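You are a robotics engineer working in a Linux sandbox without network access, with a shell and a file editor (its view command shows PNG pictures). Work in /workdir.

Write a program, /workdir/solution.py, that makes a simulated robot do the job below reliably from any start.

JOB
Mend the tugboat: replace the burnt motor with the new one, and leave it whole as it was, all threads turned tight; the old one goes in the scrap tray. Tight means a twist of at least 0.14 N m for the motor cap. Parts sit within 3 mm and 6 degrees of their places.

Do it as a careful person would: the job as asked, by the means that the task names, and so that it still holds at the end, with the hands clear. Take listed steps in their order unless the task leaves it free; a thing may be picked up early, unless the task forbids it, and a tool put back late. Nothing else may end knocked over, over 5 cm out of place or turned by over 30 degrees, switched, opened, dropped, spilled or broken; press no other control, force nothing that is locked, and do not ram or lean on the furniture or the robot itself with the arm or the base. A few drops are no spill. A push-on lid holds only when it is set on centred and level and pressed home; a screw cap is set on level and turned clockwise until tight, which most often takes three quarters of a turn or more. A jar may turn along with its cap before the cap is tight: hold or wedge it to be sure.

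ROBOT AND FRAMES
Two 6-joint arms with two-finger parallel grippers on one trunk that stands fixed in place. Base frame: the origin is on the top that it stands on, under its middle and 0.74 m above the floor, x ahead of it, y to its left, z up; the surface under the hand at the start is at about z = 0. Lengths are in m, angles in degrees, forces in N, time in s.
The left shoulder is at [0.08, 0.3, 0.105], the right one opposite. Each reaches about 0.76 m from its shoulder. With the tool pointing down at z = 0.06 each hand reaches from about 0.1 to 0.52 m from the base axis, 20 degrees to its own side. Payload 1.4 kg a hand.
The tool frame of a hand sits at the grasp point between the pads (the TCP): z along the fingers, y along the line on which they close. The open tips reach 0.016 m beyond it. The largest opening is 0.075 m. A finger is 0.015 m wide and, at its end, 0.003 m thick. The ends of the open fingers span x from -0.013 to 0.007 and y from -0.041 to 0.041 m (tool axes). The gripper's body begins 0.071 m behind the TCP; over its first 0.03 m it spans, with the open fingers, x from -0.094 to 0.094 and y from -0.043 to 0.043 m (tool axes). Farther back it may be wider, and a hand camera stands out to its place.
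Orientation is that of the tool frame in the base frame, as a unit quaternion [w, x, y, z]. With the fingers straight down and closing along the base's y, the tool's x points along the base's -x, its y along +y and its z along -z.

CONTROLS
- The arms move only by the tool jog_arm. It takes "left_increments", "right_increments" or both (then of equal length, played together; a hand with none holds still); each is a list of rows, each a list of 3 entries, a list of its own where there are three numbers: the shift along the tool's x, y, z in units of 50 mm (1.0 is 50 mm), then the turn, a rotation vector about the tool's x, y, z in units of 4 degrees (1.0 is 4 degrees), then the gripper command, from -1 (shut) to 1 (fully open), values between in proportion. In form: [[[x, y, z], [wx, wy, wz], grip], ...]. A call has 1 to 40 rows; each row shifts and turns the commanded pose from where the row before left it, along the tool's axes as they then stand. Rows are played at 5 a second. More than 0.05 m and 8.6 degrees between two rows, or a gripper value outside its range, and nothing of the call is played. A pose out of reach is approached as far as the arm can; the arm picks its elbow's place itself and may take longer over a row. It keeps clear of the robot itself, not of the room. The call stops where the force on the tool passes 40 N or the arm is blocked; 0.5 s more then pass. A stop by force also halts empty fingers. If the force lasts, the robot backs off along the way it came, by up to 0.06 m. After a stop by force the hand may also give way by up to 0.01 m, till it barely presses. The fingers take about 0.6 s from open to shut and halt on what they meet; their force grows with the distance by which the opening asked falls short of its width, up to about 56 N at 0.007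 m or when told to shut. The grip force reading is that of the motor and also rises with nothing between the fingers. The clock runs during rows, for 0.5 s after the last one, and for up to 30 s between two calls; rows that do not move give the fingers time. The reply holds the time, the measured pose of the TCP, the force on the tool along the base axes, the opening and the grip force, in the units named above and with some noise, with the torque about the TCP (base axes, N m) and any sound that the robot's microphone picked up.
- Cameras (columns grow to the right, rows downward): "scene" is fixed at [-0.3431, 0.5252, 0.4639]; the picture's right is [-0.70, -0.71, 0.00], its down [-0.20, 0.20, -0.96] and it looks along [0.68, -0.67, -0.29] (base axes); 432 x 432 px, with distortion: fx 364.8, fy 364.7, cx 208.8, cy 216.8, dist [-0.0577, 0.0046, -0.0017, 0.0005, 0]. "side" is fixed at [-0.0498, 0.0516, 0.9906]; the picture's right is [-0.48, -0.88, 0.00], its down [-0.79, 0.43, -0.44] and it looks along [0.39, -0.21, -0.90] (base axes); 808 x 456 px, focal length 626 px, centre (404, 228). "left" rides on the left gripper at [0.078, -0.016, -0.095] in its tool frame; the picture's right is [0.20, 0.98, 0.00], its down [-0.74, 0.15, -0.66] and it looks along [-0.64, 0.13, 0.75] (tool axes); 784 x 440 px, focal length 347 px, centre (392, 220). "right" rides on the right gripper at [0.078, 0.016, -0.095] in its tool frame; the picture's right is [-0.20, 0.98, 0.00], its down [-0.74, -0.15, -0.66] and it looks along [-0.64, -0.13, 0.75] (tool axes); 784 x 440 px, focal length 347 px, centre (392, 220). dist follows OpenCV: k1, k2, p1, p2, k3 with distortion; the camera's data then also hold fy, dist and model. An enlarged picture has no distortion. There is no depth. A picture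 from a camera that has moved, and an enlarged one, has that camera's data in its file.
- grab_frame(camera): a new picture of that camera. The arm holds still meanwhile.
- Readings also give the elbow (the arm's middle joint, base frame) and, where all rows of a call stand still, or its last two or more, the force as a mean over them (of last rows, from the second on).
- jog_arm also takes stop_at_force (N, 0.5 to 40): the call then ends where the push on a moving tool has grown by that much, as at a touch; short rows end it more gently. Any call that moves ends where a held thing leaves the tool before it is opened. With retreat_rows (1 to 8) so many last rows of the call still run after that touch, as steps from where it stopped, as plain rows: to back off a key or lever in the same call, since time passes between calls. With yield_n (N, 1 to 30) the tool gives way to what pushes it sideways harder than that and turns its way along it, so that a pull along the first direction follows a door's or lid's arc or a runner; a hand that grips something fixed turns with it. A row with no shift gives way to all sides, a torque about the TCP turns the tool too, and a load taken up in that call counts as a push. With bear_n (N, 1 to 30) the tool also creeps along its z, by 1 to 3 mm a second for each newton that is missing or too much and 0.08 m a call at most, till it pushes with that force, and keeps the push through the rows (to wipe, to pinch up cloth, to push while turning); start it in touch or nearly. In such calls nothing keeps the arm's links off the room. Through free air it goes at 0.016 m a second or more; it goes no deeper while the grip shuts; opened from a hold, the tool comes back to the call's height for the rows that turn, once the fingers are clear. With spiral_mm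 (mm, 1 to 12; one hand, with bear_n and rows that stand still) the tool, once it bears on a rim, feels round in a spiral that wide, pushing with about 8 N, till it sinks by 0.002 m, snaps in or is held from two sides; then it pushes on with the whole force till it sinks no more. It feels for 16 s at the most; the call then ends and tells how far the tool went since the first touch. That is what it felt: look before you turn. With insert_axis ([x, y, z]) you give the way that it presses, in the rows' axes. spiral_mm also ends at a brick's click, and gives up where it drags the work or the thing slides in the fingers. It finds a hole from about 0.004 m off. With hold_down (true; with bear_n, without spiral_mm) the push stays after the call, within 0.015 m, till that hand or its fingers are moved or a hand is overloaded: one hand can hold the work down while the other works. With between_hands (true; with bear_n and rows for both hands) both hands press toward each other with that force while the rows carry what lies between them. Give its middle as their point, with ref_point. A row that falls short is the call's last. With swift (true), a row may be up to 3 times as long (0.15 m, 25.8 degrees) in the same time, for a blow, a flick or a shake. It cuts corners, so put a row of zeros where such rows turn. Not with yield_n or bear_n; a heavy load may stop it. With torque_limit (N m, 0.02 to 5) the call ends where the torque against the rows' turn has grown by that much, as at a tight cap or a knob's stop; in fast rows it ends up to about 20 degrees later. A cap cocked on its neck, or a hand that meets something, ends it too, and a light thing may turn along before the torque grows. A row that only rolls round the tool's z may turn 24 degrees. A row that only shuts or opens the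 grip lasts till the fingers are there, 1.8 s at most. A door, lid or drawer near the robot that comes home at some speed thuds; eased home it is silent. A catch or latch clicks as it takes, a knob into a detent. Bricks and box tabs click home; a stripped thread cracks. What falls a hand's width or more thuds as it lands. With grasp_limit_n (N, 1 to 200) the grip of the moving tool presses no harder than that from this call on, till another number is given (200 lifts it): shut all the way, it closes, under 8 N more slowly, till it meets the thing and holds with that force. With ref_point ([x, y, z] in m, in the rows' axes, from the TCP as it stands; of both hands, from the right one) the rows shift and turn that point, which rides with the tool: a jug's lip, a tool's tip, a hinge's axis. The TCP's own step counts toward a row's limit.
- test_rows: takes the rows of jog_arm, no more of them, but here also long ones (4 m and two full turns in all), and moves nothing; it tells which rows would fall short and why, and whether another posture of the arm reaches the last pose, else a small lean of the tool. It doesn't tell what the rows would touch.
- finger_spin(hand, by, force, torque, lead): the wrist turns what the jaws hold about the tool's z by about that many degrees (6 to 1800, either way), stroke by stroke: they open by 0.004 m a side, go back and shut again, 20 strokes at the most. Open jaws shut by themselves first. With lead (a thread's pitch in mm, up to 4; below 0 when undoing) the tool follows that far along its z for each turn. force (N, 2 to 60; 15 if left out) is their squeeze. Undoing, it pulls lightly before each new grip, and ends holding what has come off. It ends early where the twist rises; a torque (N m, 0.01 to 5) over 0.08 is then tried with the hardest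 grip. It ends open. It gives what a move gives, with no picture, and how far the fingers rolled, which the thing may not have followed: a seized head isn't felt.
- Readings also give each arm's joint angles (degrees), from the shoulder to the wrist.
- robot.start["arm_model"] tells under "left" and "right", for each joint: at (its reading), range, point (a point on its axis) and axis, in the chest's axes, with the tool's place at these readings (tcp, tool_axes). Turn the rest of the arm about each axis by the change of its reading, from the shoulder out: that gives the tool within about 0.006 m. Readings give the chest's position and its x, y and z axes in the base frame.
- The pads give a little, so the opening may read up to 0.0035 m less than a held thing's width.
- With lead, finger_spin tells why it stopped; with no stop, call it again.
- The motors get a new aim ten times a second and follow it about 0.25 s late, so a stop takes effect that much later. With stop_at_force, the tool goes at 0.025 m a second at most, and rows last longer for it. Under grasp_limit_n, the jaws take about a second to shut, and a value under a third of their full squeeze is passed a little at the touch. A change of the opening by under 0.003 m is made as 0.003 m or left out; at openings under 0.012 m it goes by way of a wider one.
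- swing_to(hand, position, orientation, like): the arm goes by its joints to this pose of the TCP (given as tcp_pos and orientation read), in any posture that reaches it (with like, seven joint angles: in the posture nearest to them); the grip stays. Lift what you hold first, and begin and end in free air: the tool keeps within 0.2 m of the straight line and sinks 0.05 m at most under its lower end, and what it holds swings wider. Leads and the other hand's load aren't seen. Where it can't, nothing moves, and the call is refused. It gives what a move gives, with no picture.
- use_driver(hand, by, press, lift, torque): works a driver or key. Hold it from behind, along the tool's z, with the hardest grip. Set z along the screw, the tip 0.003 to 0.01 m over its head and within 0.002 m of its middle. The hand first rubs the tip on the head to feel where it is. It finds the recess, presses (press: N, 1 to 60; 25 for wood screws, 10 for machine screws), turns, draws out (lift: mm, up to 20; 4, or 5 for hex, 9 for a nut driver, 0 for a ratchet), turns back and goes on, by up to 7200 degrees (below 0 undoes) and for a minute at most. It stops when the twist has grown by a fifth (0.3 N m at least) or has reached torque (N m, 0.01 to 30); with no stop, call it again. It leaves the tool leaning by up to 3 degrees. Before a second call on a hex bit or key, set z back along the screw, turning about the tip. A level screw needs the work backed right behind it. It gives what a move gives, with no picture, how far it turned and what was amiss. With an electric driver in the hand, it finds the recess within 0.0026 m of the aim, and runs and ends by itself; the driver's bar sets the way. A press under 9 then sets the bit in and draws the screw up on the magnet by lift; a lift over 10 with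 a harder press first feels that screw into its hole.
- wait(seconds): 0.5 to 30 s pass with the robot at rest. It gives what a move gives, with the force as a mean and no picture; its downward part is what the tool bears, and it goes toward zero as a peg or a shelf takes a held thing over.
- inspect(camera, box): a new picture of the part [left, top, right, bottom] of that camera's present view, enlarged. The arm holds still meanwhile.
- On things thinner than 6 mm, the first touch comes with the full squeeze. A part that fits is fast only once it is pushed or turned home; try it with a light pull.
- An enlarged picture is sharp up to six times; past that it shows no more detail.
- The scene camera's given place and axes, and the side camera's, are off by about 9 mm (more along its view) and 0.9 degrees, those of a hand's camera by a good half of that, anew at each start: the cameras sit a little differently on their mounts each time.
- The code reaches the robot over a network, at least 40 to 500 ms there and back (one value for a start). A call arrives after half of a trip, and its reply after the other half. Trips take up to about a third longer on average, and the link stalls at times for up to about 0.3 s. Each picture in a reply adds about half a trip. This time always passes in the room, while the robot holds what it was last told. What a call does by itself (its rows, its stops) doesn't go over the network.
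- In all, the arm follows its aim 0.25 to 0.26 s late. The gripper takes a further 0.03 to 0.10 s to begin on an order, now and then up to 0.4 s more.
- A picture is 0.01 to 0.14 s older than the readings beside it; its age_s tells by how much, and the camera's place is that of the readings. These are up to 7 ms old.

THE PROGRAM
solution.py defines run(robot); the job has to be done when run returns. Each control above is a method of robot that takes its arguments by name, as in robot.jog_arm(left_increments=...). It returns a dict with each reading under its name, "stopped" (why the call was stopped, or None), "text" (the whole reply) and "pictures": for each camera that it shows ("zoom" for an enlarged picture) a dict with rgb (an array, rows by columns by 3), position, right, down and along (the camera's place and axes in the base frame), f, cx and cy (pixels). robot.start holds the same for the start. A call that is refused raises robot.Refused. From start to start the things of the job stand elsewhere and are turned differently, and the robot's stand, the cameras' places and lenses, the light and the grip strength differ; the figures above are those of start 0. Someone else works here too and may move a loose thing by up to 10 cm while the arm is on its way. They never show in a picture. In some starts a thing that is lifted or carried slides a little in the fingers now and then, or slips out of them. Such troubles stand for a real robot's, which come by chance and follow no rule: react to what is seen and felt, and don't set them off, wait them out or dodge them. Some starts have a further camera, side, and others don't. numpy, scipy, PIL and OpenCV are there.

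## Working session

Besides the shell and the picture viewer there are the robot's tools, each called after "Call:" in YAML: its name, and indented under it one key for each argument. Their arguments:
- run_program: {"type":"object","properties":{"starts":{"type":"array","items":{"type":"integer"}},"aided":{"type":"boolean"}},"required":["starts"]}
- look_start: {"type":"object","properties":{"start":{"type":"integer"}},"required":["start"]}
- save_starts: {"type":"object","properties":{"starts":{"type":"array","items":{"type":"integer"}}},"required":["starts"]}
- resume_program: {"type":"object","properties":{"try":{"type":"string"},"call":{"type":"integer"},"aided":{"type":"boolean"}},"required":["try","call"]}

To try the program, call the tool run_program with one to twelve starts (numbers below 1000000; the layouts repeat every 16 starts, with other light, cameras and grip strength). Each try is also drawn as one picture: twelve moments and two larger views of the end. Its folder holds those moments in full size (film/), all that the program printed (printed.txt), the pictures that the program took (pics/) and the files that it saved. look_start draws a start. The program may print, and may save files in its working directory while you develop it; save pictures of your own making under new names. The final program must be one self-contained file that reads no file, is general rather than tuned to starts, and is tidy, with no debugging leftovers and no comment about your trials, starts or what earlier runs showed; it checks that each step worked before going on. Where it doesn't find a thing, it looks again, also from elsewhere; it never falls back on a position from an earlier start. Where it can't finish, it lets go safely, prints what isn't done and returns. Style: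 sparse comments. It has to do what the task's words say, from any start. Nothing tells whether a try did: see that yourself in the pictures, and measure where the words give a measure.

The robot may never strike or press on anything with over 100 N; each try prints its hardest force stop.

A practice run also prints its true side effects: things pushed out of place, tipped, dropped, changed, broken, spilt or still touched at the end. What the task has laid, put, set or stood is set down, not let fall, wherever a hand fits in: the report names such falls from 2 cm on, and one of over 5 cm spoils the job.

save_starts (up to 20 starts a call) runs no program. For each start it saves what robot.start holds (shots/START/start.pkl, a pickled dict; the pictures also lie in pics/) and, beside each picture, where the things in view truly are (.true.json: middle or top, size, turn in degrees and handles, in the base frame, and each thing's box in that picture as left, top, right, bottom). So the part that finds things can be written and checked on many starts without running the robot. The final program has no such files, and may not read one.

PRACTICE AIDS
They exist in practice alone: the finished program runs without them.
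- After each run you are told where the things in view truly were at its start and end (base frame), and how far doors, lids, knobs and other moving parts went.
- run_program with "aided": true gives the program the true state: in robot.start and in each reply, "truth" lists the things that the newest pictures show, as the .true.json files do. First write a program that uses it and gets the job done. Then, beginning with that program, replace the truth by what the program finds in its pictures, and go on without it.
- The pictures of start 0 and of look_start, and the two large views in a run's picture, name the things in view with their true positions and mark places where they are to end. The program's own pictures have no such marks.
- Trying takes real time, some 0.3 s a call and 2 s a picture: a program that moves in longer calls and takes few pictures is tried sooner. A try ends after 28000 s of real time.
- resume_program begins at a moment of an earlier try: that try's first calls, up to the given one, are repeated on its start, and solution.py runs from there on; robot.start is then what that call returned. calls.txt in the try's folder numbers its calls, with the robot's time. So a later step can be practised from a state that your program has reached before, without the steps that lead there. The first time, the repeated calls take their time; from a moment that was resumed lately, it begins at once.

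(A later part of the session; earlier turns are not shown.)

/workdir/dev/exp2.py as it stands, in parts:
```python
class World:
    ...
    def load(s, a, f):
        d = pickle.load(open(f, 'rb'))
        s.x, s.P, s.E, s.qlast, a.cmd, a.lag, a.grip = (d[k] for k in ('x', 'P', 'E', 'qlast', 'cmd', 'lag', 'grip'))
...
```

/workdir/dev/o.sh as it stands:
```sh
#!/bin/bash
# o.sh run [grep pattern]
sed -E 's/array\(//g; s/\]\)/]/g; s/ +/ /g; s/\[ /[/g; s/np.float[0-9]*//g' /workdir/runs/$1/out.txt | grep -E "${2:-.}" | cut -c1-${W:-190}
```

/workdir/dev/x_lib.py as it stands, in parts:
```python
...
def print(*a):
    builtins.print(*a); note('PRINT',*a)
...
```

```bash
cd /workdir; dev/o.sh 031_start3 "press|pull |insert cabin|heard|PRINT|seated" | tail -50 | cut -c1-130 | awk 'NR%2==1 || !/press/'; f=$(ls runs/*/h.npy); python3 -c "
import numpy as np
np.set_printoptions(precision=2,suppress=True,linewidth=200)
h=np.load('$f'); print(len(h))
for r in h[10:60:2]: print(r[:6],r[6:])
"
```

```text
[384] pull [-7. 4.5 -4.8] [-0.28 -2.03 -6.98 3.9 -0.17 5.09]
[384] PRINT Trying again: the cabin did not snap home.
[412] insert cabin (0, 0) [0.34 -0.28 1.55 -0.6 1.06 -5.34] [-0.3 -0.9 0.2] TRUE 412 [0.397, 0.09, 0.081] 0 [0.045, 0.118]
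[414] press [6.4 -2.8 8.9] [0.12 0.32 -0.04] [-0.22 0.08 0.77 -0.03 -2.77 -0.1 ]
[416] press [4.7 -1.7 12.2] [0.31 0.3 -0.02] [-0.02 -0.22 1.28 -8.15 -8.61 2.75]
[418] press [3.2 -0.6 13.8] [0.22 0.34 -0.1 ] [0.21 -0.72 2.09 -16.29 -14.44 5.59]
[420] press [2.2 0.9 18.4] [0.21 0.39 -0.13] [0.07 -0.93 3.08 -22.79 -22.02 9.48]
[422] press [0.3 1. 21.3] [0.15 0.49 -0.22] [0.1 -1.22 3.47 -29.25 -32.4 13.25]
[424] press [-1.3 3.7 23.4] [0.13 0.57 -0.28] [0. -1.54 4.34 -30.75 -45.51 13.02]
[426] pull [-8.1 4.6 -4.4] [-0.78 -1.21 -6.32 10.37 5.87 -6.19]
[426] PRINT Trying again: the cabin did not snap home.
[451] insert cabin (0, 0) [0.35 -0.61 1.37 -4.37 -1.27 4.37] [0.8 0.6 1.1] TRUE 451 [0.397, 0.09, 0.081] 0 [0.045, 0.117]
[453] press [5.6 -1.5 8.3] [0.26 0.24 -0.03] [0.04 -0.21 0.56 -1.39 -4.13 0.16]
[455] press [4.8 -1.2 11.9] [0.33 0.36 -0.1 ] [-0.21 -0.31 1.19 -10.54 -9.01 4.94]
[457] press [2.9 0.5 15. ] [0.32 0.44 -0.18] [0.46 -0.6 1.69 -17.13 -16.3 7.61]
[459] press [1.2 1.8 18.5] [0.25 0.44 -0.25] [0.29 -1.01 2.72 -23.51 -23.94 11.65]
[461] press [0.9 2.6 19.8] [0.25 0.52 -0.32] [-0.16 -1.44 3.91 -26.7 -36.78 16.22]
[463] press [-1. 3.9 23.8] [0.21 0.63 -0.4 ] [0.01 -1.56 4.81 -28.23 -50.65 15.96]
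[465] pull [-8.2 4. -4.7] [-1.59 -1.8 -5.69 6.94 1.36 -1.54]
[465] PRINT Trying again: the cabin did not snap home.
[490] insert cabin (0, 0) [0.05 -0.32 1.39 -2.28 -5.55 -4.28] [-1.5 0.7 1.7] TRUE 490 [0.397, 0.09, 0.081] 0 [0.045, 0.118]
[492] press [-0.8 0.4 4.5] [0.2 0.18 0.04] [0.51 0.48 0.32 -1.77 -1.73 -1.09]
[494] press [2.9 0. 11.3] [0.43 0.31 -0.04] [0.32 0.56 1.04 -0.09 -6.27 -0.26]
[496] press [3. 0.7 15.9] [0.37 0.38 -0.12] [-0.1 -0.06 2.37 -2.29 -18.04 2.75]
[498] press [1.7 1.4 17.1] [0.32 0.4 -0.23] [-0.39 -0.47 3.55 -4.91 -32.91 4.25]
[500] press [-0.5 4.6 20.6] [0.32 0.42 -0.2 ] [-0.46 -0.9 4.68 -6.46 -43.25 4.2 ]
[501] robot: heard: snap
[501] press [-0.6 4.7 20.7] [0.3 0.96 -0.45] heard: snap [0.3 -1.03 5.7 -7.34 -54.92 0.98]
[502] pull [-8.6 2.6 -7. ] [-0.39 -1.12 2.3 19.77 -1.41 -8.18]
[507] seated cabin [0.77 -0.28 -0.49 -6.47 -0.05 1.76] TRUE 507 [0.397, 0.09, 0.08] 0 [0.044, 0.116]
[507] PRINT The tugboat is mended.
91
[ 0.6  1.5 -1.5  1.5  1.5  0.9] [ 0.16  0.23 -0.01  0.12  0.32  0.16]
[ 0.72  1.8  -1.8   1.8   1.8   1.08] [ 0.45  0.92 -0.48  0.72  1.    0.62]
[ 0.84  2.1  -2.1   2.1   2.1   1.26] [ 0.41  1.16 -0.64  0.9   1.01  0.58]
[ 0.96  2.4  -2.4   2.4   2.4   1.44] [ 0.73  1.44 -0.97  1.19  1.52  0.65]
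[ 0.84  2.1  -2.1   2.1   2.1   1.26] [ 0.74  1.36 -0.97  1.11  1.57  0.66]
[ 0.72  1.8  -1.8   1.8   1.8   1.08] [ 0.68  1.47 -1.13  1.16  1.57  0.7 ]
[ 0.6  1.5 -1.5  1.5  1.5  0.9] [ 0.65  1.44 -1.14  1.1   1.51  0.67]
[ 0.48  1.2  -1.2   1.2   1.2   0.72] [ 0.62  1.48 -1.2   1.12  1.51  0.64]
[ 0.36  0.9  -0.9   0.9   0.9   0.54] [ 0.41  1.4  -1.18  1.02  1.31  0.58]
[ 0.24  0.6  -0.6   0.6   0.6   0.36] [ 0.45  1.36 -1.1   0.94  1.41  0.63]
[ 0.12  0.3  -0.3   0.3   0.3   0.18] [ 0.37  1.27 -1.05  0.88  1.1   0.54]
[0. 0. 0. 0. 0. 0.] [ 0.35  1.23 -0.99  0.86  1.1   0.52]
[-0.12 -0.3   0.3  -0.3  -0.3  -0.18] [ 0.39  0.79 -0.47  0.84  1.    0.56]
[-0.24 -0.6   0.6  -0.6  -0.6  -0.36] [-0.02  0.4  -0.24  0.5   0.23  0.14]
[-0.36 -0.9   0.9  -0.9  -0.9  -0.54] [-0.06  0.41 -0.03  0.34  0.13  0.1 ]
[-0.48 -1.2   1.2  -1.2  -1.2  -0.72] [-0.01  0.    0.27 -0.02  0.01 -0.01]
[-0.6 -1.5  1.5 -1.5 -1.5 -0.9] [-0.23 -0.17  0.62 -0.32 -0.71 -0.48]
[-0.72 -1.8   1.8  -1.8  -1.8  -1.08] [-0.4  -0.74  0.96 -0.64 -0.89 -0.49]
[-0.84 -2.1   2.1  -2.1  -2.1  -1.26] [-0.56 -0.74  1.11 -0.88 -1.2  -0.82]
[-0.96 -2.4   2.4  -2.4  -2.4  -1.44] [-0.53 -1.25  1.47 -1.34 -1.28 -0.77]
[-0.84 -2.1   2.1  -2.1  -2.1  -1.26] [-0.59 -1.25  1.66 -1.37 -1.32 -0.93]
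[-0.72 -1.8   1.8  -1.8  -1.8  -1.08] [-0.59 -1.25  1.66 -1.37 -1.32 -0.93]
[-0.6 -1.5  1.5 -1.5 -1.5 -0.9] [-0.47 -1.2   1.69 -1.4  -1.17 -0.81]
[-0.48 -1.2   1.2  -1.2  -1.2  -0.72] [-0.49 -1.21  1.66 -1.38 -1.17 -0.83]
[-0.36 -0.9   0.9  -0.9  -0.9  -0.54] [-0.3  -1.17  1.62 -1.28 -1.11 -0.9 ]
```

```bash
cd /workdir; ls; ls runs | tail -5; wc -l src/*; cat dev/mk.sh; cat dev/o.sh
```

```text
__pycache__
dev
mont.py
pics
runs
shots
solution.py
src
src_old
start0
030_start7
031_start0
031_start3
031_start6
031_start7
  167 src/a_geo.py
   95 src/b_arm.py
  190 src/c_vis.py
  108 src/d_model.py
  104 src/e_things.py
  227 src/f_sight.py
  158 src/g_plan.py
  338 src/h_job.py
 1387 total
#!/bin/bash
# usage: mk.sh [last step count] [resume state file]
cd /workdir; { cat src/[a-y]_*.py dev/x_lib.py; echo "LAST=${1:-9}"; echo "RESUME='${2:-}'"; } > solution.py; python3 -m py_compile solution.py
#!/bin/bash
# o.sh run [grep pattern]
sed -E 's/array\(//g; s/\]\)/]/g; s/ +/ /g; s/\[ /[/g; s/np.float[0-9]*//g' /workdir/runs/$1/out.txt | grep -E "${2:-.}" | cut -c1-${W:-190}
```

```bash
cd /workdir; cat src/a_geo.py src/b_arm.py src/c_vis.py
```

```text
"""Replaces the burnt motor of the tugboat. Lengths in m (model corners in mm), angles in degrees."""
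import cv2
import numpy as np
from scipy.sparse.csgraph import shortest_path
from scipy.spatial import ConvexHull
from scipy.spatial.transform import Rotation as Rot


class Trouble(Exception):
    """The job cannot go on."""


class Mishap(Trouble):
    """A step went wrong and can be tried again."""


# Geometry

def rotv(v):
    v = np.asarray(v, float)
    a = np.sqrt(v @ v)
    if a < 1e-12:
        return np.eye(3)
    x, y, z = v / a
    K = np.array([[0, -z, y], [z, 0, -x], [-y, x, 0]])
    return np.eye(3) + np.sin(a) * K + (1 - np.cos(a)) * K @ K


def logr(R):
    return Rot.from_matrix(R).as_rotvec()


def about(axis, deg):
    a = np.radians(deg)
    i, j = (axis + 1) % 3, (axis + 2) % 3
    R = np.zeros(np.shape(a) + (3, 3))
    R[..., axis, axis] = 1
    R[..., i, i] = R[..., j, j] = np.cos(a)
    R[..., j, i] = np.sin(a)
    R[..., i, j] = -np.sin(a)
    return R


def rx(deg):
    return about(0, deg)


def ry(deg):
    return about(1, deg)


def rz(deg):
    return about(2, deg)


def pose(R=np.eye(3), p=(0, 0, 0)):
    T = np.zeros(np.broadcast_shapes(np.shape(R)[:-2], np.shape(p)[:-1]) + (4, 4))
    T[..., :3, :3], T[..., :3, 3], T[..., 3, 3] = R, p, 1
    return T


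def shift(x=0.0, y=0.0, z=0.0):
    return pose(p=np.stack(np.broadcast_arrays(x, y, z), -1))


def inv(T):
    R = np.swapaxes(T[..., :3, :3], -1, -2)
    return pose(R, -(R @ T[..., :3, 3:])[..., 0])


def apply(T, P):
    P = np.asarray(P, float)
    return P @ np.swapaxes(T[..., :3, :3], -1, -2) + (T[..., None, :3, 3] if P.ndim > 1 else T[..., :3, 3])


def twist(T, x):
    return T @ pose(rotv(x[3:]), x[:3])


def untwist(A, B):
    D = inv(A) @ B
    return np.r_[D[:3, 3], logr(D[:3, :3])]


def gap(A, B):
    """Distance and angle between two poses."""
    x = untwist(A, B)
    return norm(x[:3]), np.degrees(norm(x[3:]))


def between(A, B, step=0.01, turn=5.0):
    d, a = gap(A, B)
    x = untwist(A, B)
    return np.array([twist(A, x * s) for s in np.linspace(0, 1, int(max(d / step, a / turn)) + 2)])


def jacobian(f, n):
    """How the pose f(x) twists with each of the n entries of x."""
    T = f(np.zeros(n))
    return np.array([untwist(T, f(1e-5 * e)) / 1e-5 for e in np.eye(n)]).T


def heading(v):
    return np.degrees(np.arctan2(v[..., 1], v[..., 0]))


def wrap(deg):
    return (deg + 180) % 360 - 180


norm = np.linalg.norm
DOWN = np.diag([-1.0, 1.0, -1.0])


class Chain:
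    """A swivel, three hinges in one plane and a two-joint wrist, measured off the arm model."""

    def __init__(self, model, chest):
        keep = norm(model['axis'], axis=1) > 0.5
        points, axes = np.array(model['point'])[keep] + chest, np.array(model['axis'])[keep]
        sign = np.where([1, 0, 0, 0, 1, 1], np.sign(axes[0, 2]), 1)
        mid = np.array([0, 0, 0, 0, 90, 0])
        at = (np.array(model['at'])[keep] - mid) * sign + mid
        self.lo, self.hi = np.sort((np.array(model['range'])[keep].T - mid) * sign + mid, 0)
        self.base = points[0] * [1, 1, 0]
        wrist = points[4] + axes[4] * ((points[5] - points[4]) @ axes[4])
        flat = (np.array([*points[1:4], wrist]) - self.base) @ rz(at[0]) @ [1, 0, 1j]
        self.shoulder = flat[0]
        self.links = np.diff(flat) * np.exp(1j * np.radians(np.cumsum(at[1:4])))
        self.tip = (model['tcp'] + chest - wrist) @ self.axes(at)

    @staticmethod
    def axes(q):
        return rz(q[..., 0]) @ ry(q[..., 1:4].sum(-1) - 180) @ rx(90 - q[..., 4]) @ rz(-q[..., 5]) @ DOWN

    def bones(self, q):
        """Shoulder, elbow, wrist hinge and wrist."""
        steps = self.links * np.exp(-1j * np.radians(np.cumsum(q[..., 1:4], -1)))
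        flat = self.shoulder + np.cumsum(np.concatenate([0 * steps[..., :1], steps], -1), -1)
        a = np.radians(q[..., :1])
        return self.base + np.stack([flat.real * np.cos(a), flat.real * np.sin(a), flat.imag], -1)

    def fk(self, q):
        R = self.axes(q)
        return pose(R, self.bones(q)[..., 3, :] + R @ self.tip)

    def ik(self, T):
        """Joint angles with the elbow up; NaN where the pose is too far."""
        R = T[..., :3, :3]
        wrist = T[..., :3, 3] - R @ self.tip - self.base
        swivel = heading(wrist)
        M = rz(-swivel) @ R @ DOWN
        pitch = np.degrees(np.arctan2(M[..., 0, 2], M[..., 2, 2])) + 180
        side = 90 + np.degrees(np.arcsin(np.clip(M[..., 1, 2], -1, 1)))
        roll = -np.degrees(np.arctan2(M[..., 1, 0], M[..., 1, 1]))
        upper, fore, last = self.links
        w = np.hypot(wrist[..., 0], wrist[..., 1]) + 1j * wrist[..., 2] - self.shoulder
        w = w - last * np.exp(-1j * np.radians(pitch))
        cos = (abs(w) ** 2 + abs(upper) ** 2 - abs(fore) ** 2) / (2 * abs(w) * abs(upper))
        arm = w / abs(w) * abs(upper) * np.exp(1j * np.arccos(np.where(abs(cos) < 1, cos, np.nan)))
        lift = np.degrees(np.angle(upper * arm.conj()))
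        bend = np.degrees(np.angle(fore * (w - arm).conj())) - lift
        return np.stack([swivel, lift, wrap(bend - 90) + 90, wrap(pitch - lift - bend), side, roll], -1)

    def room(self, q):
        """Least distance of the joints from their limits."""
        return np.nan_to_num(np.minimum(q - self.lo, self.hi - q).min(-1), nan=-90)


# Arms

class Arm:
    """One arm. Its readings differ from the truth by joint offsets, which the looks estimate."""
    STILL = np.array([0.04, 0.05, 0.05, 0.08, 0.08, 0.2])

    def __init__(self, robot, side):
        self.robot, self.side = robot, side
        self.chain = Chain(robot.start['arm_model'][side], np.array(robot.start['chest position']))
        self.read(robot.start)
        self.aim, self.lag, self.way = self.q, np.array([0.3, 1.0, 1.0, 1.2, 0.9, 0.6]), np.zeros(6)
        self.bias, self.drift, self.looked_from = np.zeros(6), np.zeros(6), self.q
        self.grip, self.load, self.heard, self.sighted, self.glimpses = 1.0, None, '', False, []
        picture = robot.start['pictures'][side]
        axes = Rot.from_matrix(np.transpose([picture[k] for k in ('right', 'down', 'along')]))
        self.eye, self.gain = inv(self.T) @ pose(axes.as_matrix(), picture['position']), np.float32(1 / 255)

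    def read(self, reply):
        s = self.side
        R = Rot.from_quat(np.roll(reply[s + '_orientation'], -1)).as_matrix()
        self.q = self.chain.ik(pose(R, reply[s + '_tcp_pos']))
        self.width = reply[s + '_gripper_width']
        self.force, self.torque = np.array(reply[s + '_ft_force']), np.array(reply[s + '_wrist_torque'])

    @property
    def T(self):
        return self.fk(self.q)

    @property
    def camera(self):
        return self.T @ self.eye

    def fk(self, q):
        return self.chain.fk(q + self.bias + self.drift)

    def ik(self, T):
        return self.chain.ik(T) - self.bias - self.drift

    def posture(self, q):
        """The right arm's joint angles, mirrored for the left one."""
        return np.array(q, float) if self.side == 'right' else np.multiply(q, [-1, 1, 1, 1, -1, -1]) + [0, 0, 0, 0, 180, 0]

    def send(self, aims, rest=2, **options):
        """Plays joint aims as rows; returns why the motion stopped, if it did."""
        rows, self.heard, stopped = [], '', None
        for q in aims:
            D = untwist(self.chain.fk(self.aim), self.chain.fk(q))
            n = int(max(norm(D[:3]) / 0.048, norm(D[3:]) / 0.145)) + 1
            rows += [[(rotv(-D[3:] * i / n) @ D[:3] / n / 0.05).tolist(), (np.degrees(D[3:]) / n / 4).tolist(), self.grip]
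                     for i in range(n)]
            self.aim = q
        rows += [[[0, 0, 0], [0, 0, 0], self.grip]] * rest
        while rows and not stopped:
            reply = self.robot.jog_arm(**{self.side + '_increments': rows[:40]}, **options)
            self.read(reply)
            self.heard += ' '.join(line for line in reply['text'].split('\n') if 'heard' in line)
            rows, stopped = rows[40:], reply['stopped']
        if stopped:
            self.aim = self.q
        if self.load and self.width < self.load.width(self.T) - 0.008:
            thing, self.load = self.load, None
            thing.lose()
            raise Mishap(f'the {thing.name} slipped out of the fingers')
        return stopped

    def follow(self, path, free=True, **options):
        """Runs along joint angles, leading each joint by the lag that its friction causes.
        In free air, what is still missed corrects the idea of the commanded pose."""
        start = at = self.q
        lead, way, aims = np.clip(self.aim - at, -self.lag, self.lag), self.way, []
        for q in path:
            moving = abs(q - at) > self.STILL
            way = np.where(moving, np.sign(q - at), way)
            lead, at = np.where(moving, way * self.lag, lead), np.where(moving, q, at)
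            aims.append(np.clip(at + lead, self.chain.lo + 0.3, self.chain.hi - 0.3))
        stopped = self.send(aims, **options)
        if free and not stopped:
            miss = (self.aim - lead - self.q) * (at != start)
            small = np.clip(miss, -0.7, 0.7)
            self.lag = np.clip(self.lag + 0.2 * small * way * (way == -self.way), 0.1, 2.0)
            self.aim = self.q + np.clip(self.aim - self.q - miss + 0.4 * small, -self.lag - 0.3, self.lag + 0.3)
        self.way = way
        return stopped

    def line(self, T, step=0.012, **options):
        path = self.ik(between(self.T, T, step)[1:])
        if self.chain.room(path).min() < -4:
            raise Mishap('a pose is out of reach')
        return self.follow(path, **options)

    def fingers(self, width, force=200):
        self.grip = float(np.clip(width / 0.0375 - 1, -1, 1))
        self.send([], rest=3 if width else 7, grasp_limit_n=force)


# Pictures

ANY = (np.nan,) * 3
OPPONENT = np.array([[0.33, 1.0, 0.5], [0.33, -1.0, 0.5], [0.33, 0.0, -1.0]], np.float32)


class Solid:
    """A convex body of one colour."""

    def __init__(self, corners, colour=ANY, edges=True):
        self.v, self.colour, self.edges = np.asarray(corners, float) / 1000, colour, edges
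        faces = ConvexHull(self.v).equations
        self.planes = faces[np.unique(faces.round(5), axis=0, return_index=True)[1]]

    def placed(self, T):
        normals = self.planes[:, :3] @ T[:3, :3].T
        return normals, self.planes[:, 3] - normals @ T[:3, 3]

    def depth(self, T, rays):
        """Depth at which each ray from the origin enters the body placed at T."""
        normals, offsets = self.placed(T)
        slope = rays @ normals.T
        t = -offsets / np.where(abs(slope) < 1e-12, 1e-12, slope)
        enter, leave = np.where(slope < 0, t, -np.inf).max(1), np.where(slope >= 0, t, np.inf).min(1)
        return np.where((enter < leave) & (enter > 0), enter, np.inf)


class View:
    """A picture, with the bodies (in the camera's frame) that may hide what is looked for."""

    def __init__(self, img, f, centre, blocks=()):
        self.img, self.f, self.c, self.blocks = img, f, centre, list(blocks)
        self.size = np.array(img.shape[1::-1])
        self.soft = cv2.GaussianBlur(img, (0, 0), 0.7)

    def shrunk(self, k):
        k = max(1, int(round(k)))
        img = cv2.resize(self.img, None, fx=1 / k, fy=1 / k, interpolation=cv2.INTER_AREA)
        return View(img, self.f / k, (self.c + 0.5) / k - 0.5, self.blocks)

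    def pixels(self, P):
        return P[..., :2] / np.maximum(P[..., 2:], 1e-3) * self.f + self.c

    def rays(self, uv):
        return np.concatenate([(uv - self.c) / self.f, np.ones(uv.shape[:-1] + (1,))], -1)

    def inside(self, uv, margin=3):
        return ((uv >= margin) & (uv < self.size - margin)).all(-1)

    def sample(self, uv, img=None):
        return cv2.remap(self.soft if img is None else img, uv.astype(np.float32), None, cv2.INTER_LINEAR,
                         borderMode=cv2.BORDER_REPLICATE)

    def hidden(self, margin):
        """Mask of the pixels within a margin of the blocking bodies."""
        mask = np.zeros(self.img.shape[:2], np.uint8)
        for solid, T in self.blocks:
            P = apply(T, solid.v)
            if P[:, 2].max() > 0:
                cv2.fillConvexPoly(mask, cv2.convexHull(np.clip(self.pixels(P), -1e5, 1e5).astype(np.int32)), 1)
        return cv2.dilate(mask, np.ones((2 * margin + 1,) * 2, np.uint8))


def step_score(inner, outer, step):
    """The share of an expected colour step that two colours show; any contrast counts for ANY."""
    seen, wanted = (inner - outer) @ OPPONENT, step @ OPPONENT
    size, contrast = norm(wanted, axis=-1), norm(seen, axis=-1)
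    along = (seen * wanted).sum(-1) / size
    across = np.sqrt(np.maximum(contrast ** 2 - along ** 2, 0))
    return np.where(np.isnan(size), 0.4 * np.tanh(contrast / 0.15), (along - 0.5 * across) / size)


class Outline:
    """Points on the visible silhouettes of a model, each with the colour step expected there."""

    def __init__(self, view, model, T, ground, spacing=4.0):
        found = [np.zeros((0, 6))]
        for k, solid in enumerate(model):
            P = apply(T, solid.v)
            if not solid.edges or P[:, 2].min() < 0.01:
                continue
            uv = view.pixels(P)
            a = cv2.convexHull(uv.astype(np.float32), returnPoints=False).ravel()
            b = np.roll(a, -1)
            side = uv[b] - uv[a]
            length = np.hypot(*side.T) + 1e-9
            ends = np.cumsum(length)
            n = int(np.clip(ends[-1] / spacing, 8, 400))
            at = (np.arange(n) + 0.5) * ends[-1] / n
            i = np.searchsorted(ends, at)
            f = 1 - (ends[i] - at) / length[i]
            f = f * P[a[i], 2] / (f * P[a[i], 2] + (1 - f) * P[b[i], 2])
            points = solid.v[a[i]] + f[:, None] * (solid.v[b[i]] - solid.v[a[i]])
            found.append(np.c_[points, side[i, 1] / length[i], -side[i, 0] / length[i], np.full(n, k)])
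        found = np.concatenate(found)
        found = found[view.inside(view.pixels(apply(T, found[:, :3])))]
        points, normals, owner = found[:, :3], found[:, 3:5], found[:, 5]
        P = apply(T, points)
        across = np.array([-0.4, -1.6, 0.4, 1.6])[:, None, None]
        rays = view.rays(view.pixels(P) + across * normals).reshape(-1, 3)
        scene = [(solid, T) for solid in model] + view.blocks
        depths = np.array([s.depth(at, rays) for s, at in scene] + [np.full(len(rays), 1e3)])
        hit, depth = depths.argmin(0).reshape(4, -1), depths.min(0).reshape(4, -1)
        colour = np.array([s.colour for s in model] + [ANY] * len(view.blocks) + [ground])[hit]
        step = colour[0] - colour[2]
        mixed = (abs(colour[::2] - colour[1::2]).sum(-1) > 0.05).any(0)
        ok = (hit[0] == owner) & (depth[2] > P[:, 2] - 0.0015) & ~mixed & ~(norm(step, axis=1) < 0.12)
        self.points, self.normals, self.step, self.owner = points[ok], normals[ok], step[ok], owner[ok]

    def match(self, view, T, reach):
        """The best edge along each normal, and how far it can be trusted."""
        uv = view.pixels(apply(T, self.points))
        k = np.arange(-reach - 2, reach + 2.01, 0.5)
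        profile = view.sample(uv[:, None] + k[:, None] * self.normals[:, None])
        score = step_score(profile[:, :-4], profile[:, 4:], self.step[:, None])
        before, at, after, k = score[:, :-2], score[:, 1:-1], score[:, 2:], k[3:-3]
        worth = np.where((at >= before) & (at > after), at, 0) * np.exp(-0.5 * (k / (reach + 0.5)) ** 2)
        best = np.arange(len(uv)), worth.argmax(1)
        a, b, c = before[best], at[best], after[best]
        away = k[best[1]] + np.clip(0.25 * (a - c) / np.minimum(a - 2 * b + c, -1e-9), -1, 1)
        level = max(np.percentile(b, 70), 0.15)
        trust = np.where((worth[best] > 0) & (b > 0.25 * level), np.minimum(b / level, 1), 0)
        return uv + away[:, None] * self.normals, trust

    def misfit(self, view, T, edges):
        P = apply(T, self.points)
        pull = np.c_[self.normals, -(self.normals * P[:, :2]).sum(1) / P[:, 2]] * view.f / P[:, 2:] @ T[:3, :3]
        return ((edges - view.pixels(P)) * self.normals).sum(1), np.c_[pull, np.cross(self.points, pull)]


class Fit:
    """The pose near a guess (camera frame) that lays a model's outline on the picture's edges."""

    def __init__(self, view, model, guess, spread, ground, start, reaches):
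        prior = np.linalg.inv(spread)
        self.T, self.spread, self.share, self.count = start, spread, 0.0, 0
        T = start
        for reach in reaches:
            outline = Outline(view, model, T, ground)
            if len(outline.points) < 12:
                return
            for _ in range(2):
                edges, trust = outline.match(view, T, reach)
                for _ in range(3):
                    miss, J = outline.misfit(view, T, edges)
                    w = trust / (1 + (miss / (0.4 * reach)) ** 2) ** 2 / max(1.0, 0.3 * reach) ** 2
                    H = J.T @ (J * w[:, None]) + prior
                    T = twist(T, np.linalg.solve(H, J.T @ (w * miss) - prior @ untwist(guess, T)))
        good = (trust > 0) & (abs(miss) < 1.0)
        self.T, self.spread, self.share, self.count = T, np.linalg.inv(H), good.mean(), good.sum()
        note(keep=(self, view, outline, good))


def slide(view, model, T, ground, reach):
    """Turns the line of sight by up to reach pixels onto the best edges; gives a score and the pose."""
    outline = Outline(view, model, T, ground, 6.0)
    if len(outline.points) < 10:
        return 0.0, T
    uv = view.pixels(apply(T, outline.points))
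    blurred = cv2.GaussianBlur(view.img, (0, 0), 1.3)
    k = np.arange(-(reach // 2), reach // 2 + 1) * 2.0
    moves = np.stack(np.meshgrid(k, k), -1).reshape(-1, 2)
    at, n = uv[:, None] + moves, 2 * outline.normals[:, None]
    score = step_score(view.sample(at - n, blurred), view.sample(at + n, blurred), outline.step[:, None])
    score = np.clip(score, 0, 0.35).sum(0) / (len(uv) + 5)
    a, b = view.rays(uv.mean(0)), view.rays(uv.mean(0) + moves[score.argmax()])
    return score.max(), pose(rotv(np.cross(a, b) / norm(a) / norm(b))) @ T


def warm_blobs(view, size):
    """Middles of the red and orange patches, the largest first."""
    r, g, b = np.moveaxis(view.soft, -1, 0)
    mask = (r - np.maximum(g, b) > 0.13 * (r + g + b) + 0.02) & (view.hidden(2) == 0)
    mask = cv2.morphologyEx(mask.astype(np.uint8), cv2.MORPH_OPEN, np.ones((5, 5), np.uint8))
    _, _, stats, middles = cv2.connectedComponentsWithStats(mask)
    return [middles[i] for i in np.argsort(-stats[:, 4]) if i and stats[i, 4] > size ** 2]


def small_blobs(view, size):
    """Middles of the patches of about that many pixels that have edges all round, the clearest first."""
    img = np.sqrt(view.soft) @ OPPONENT
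    free = 1 - view.hidden(3)[..., None]
    gx, gy = (cv2.Sobel(img, -1, *d) * free for d in ((1, 0), (0, 1)))
    xx, xy, yy = (cv2.GaussianBlur(p.sum(-1), (0, 0), 0.4 * size) for p in (gx * gx, gx * gy, gy * gy))
    weakest = xx + yy - np.hypot(xx - yy, 2 * xy)
    top = cv2.dilate(weakest, np.ones((int(size),) * 2, np.uint8))
    rows, cols = np.nonzero((weakest == top) & (weakest > 2 * np.median(weakest[free[..., 0] > 0])))
    return list(np.c_[cols, rows][np.argsort(-weakest[rows, cols])].astype(float))
```

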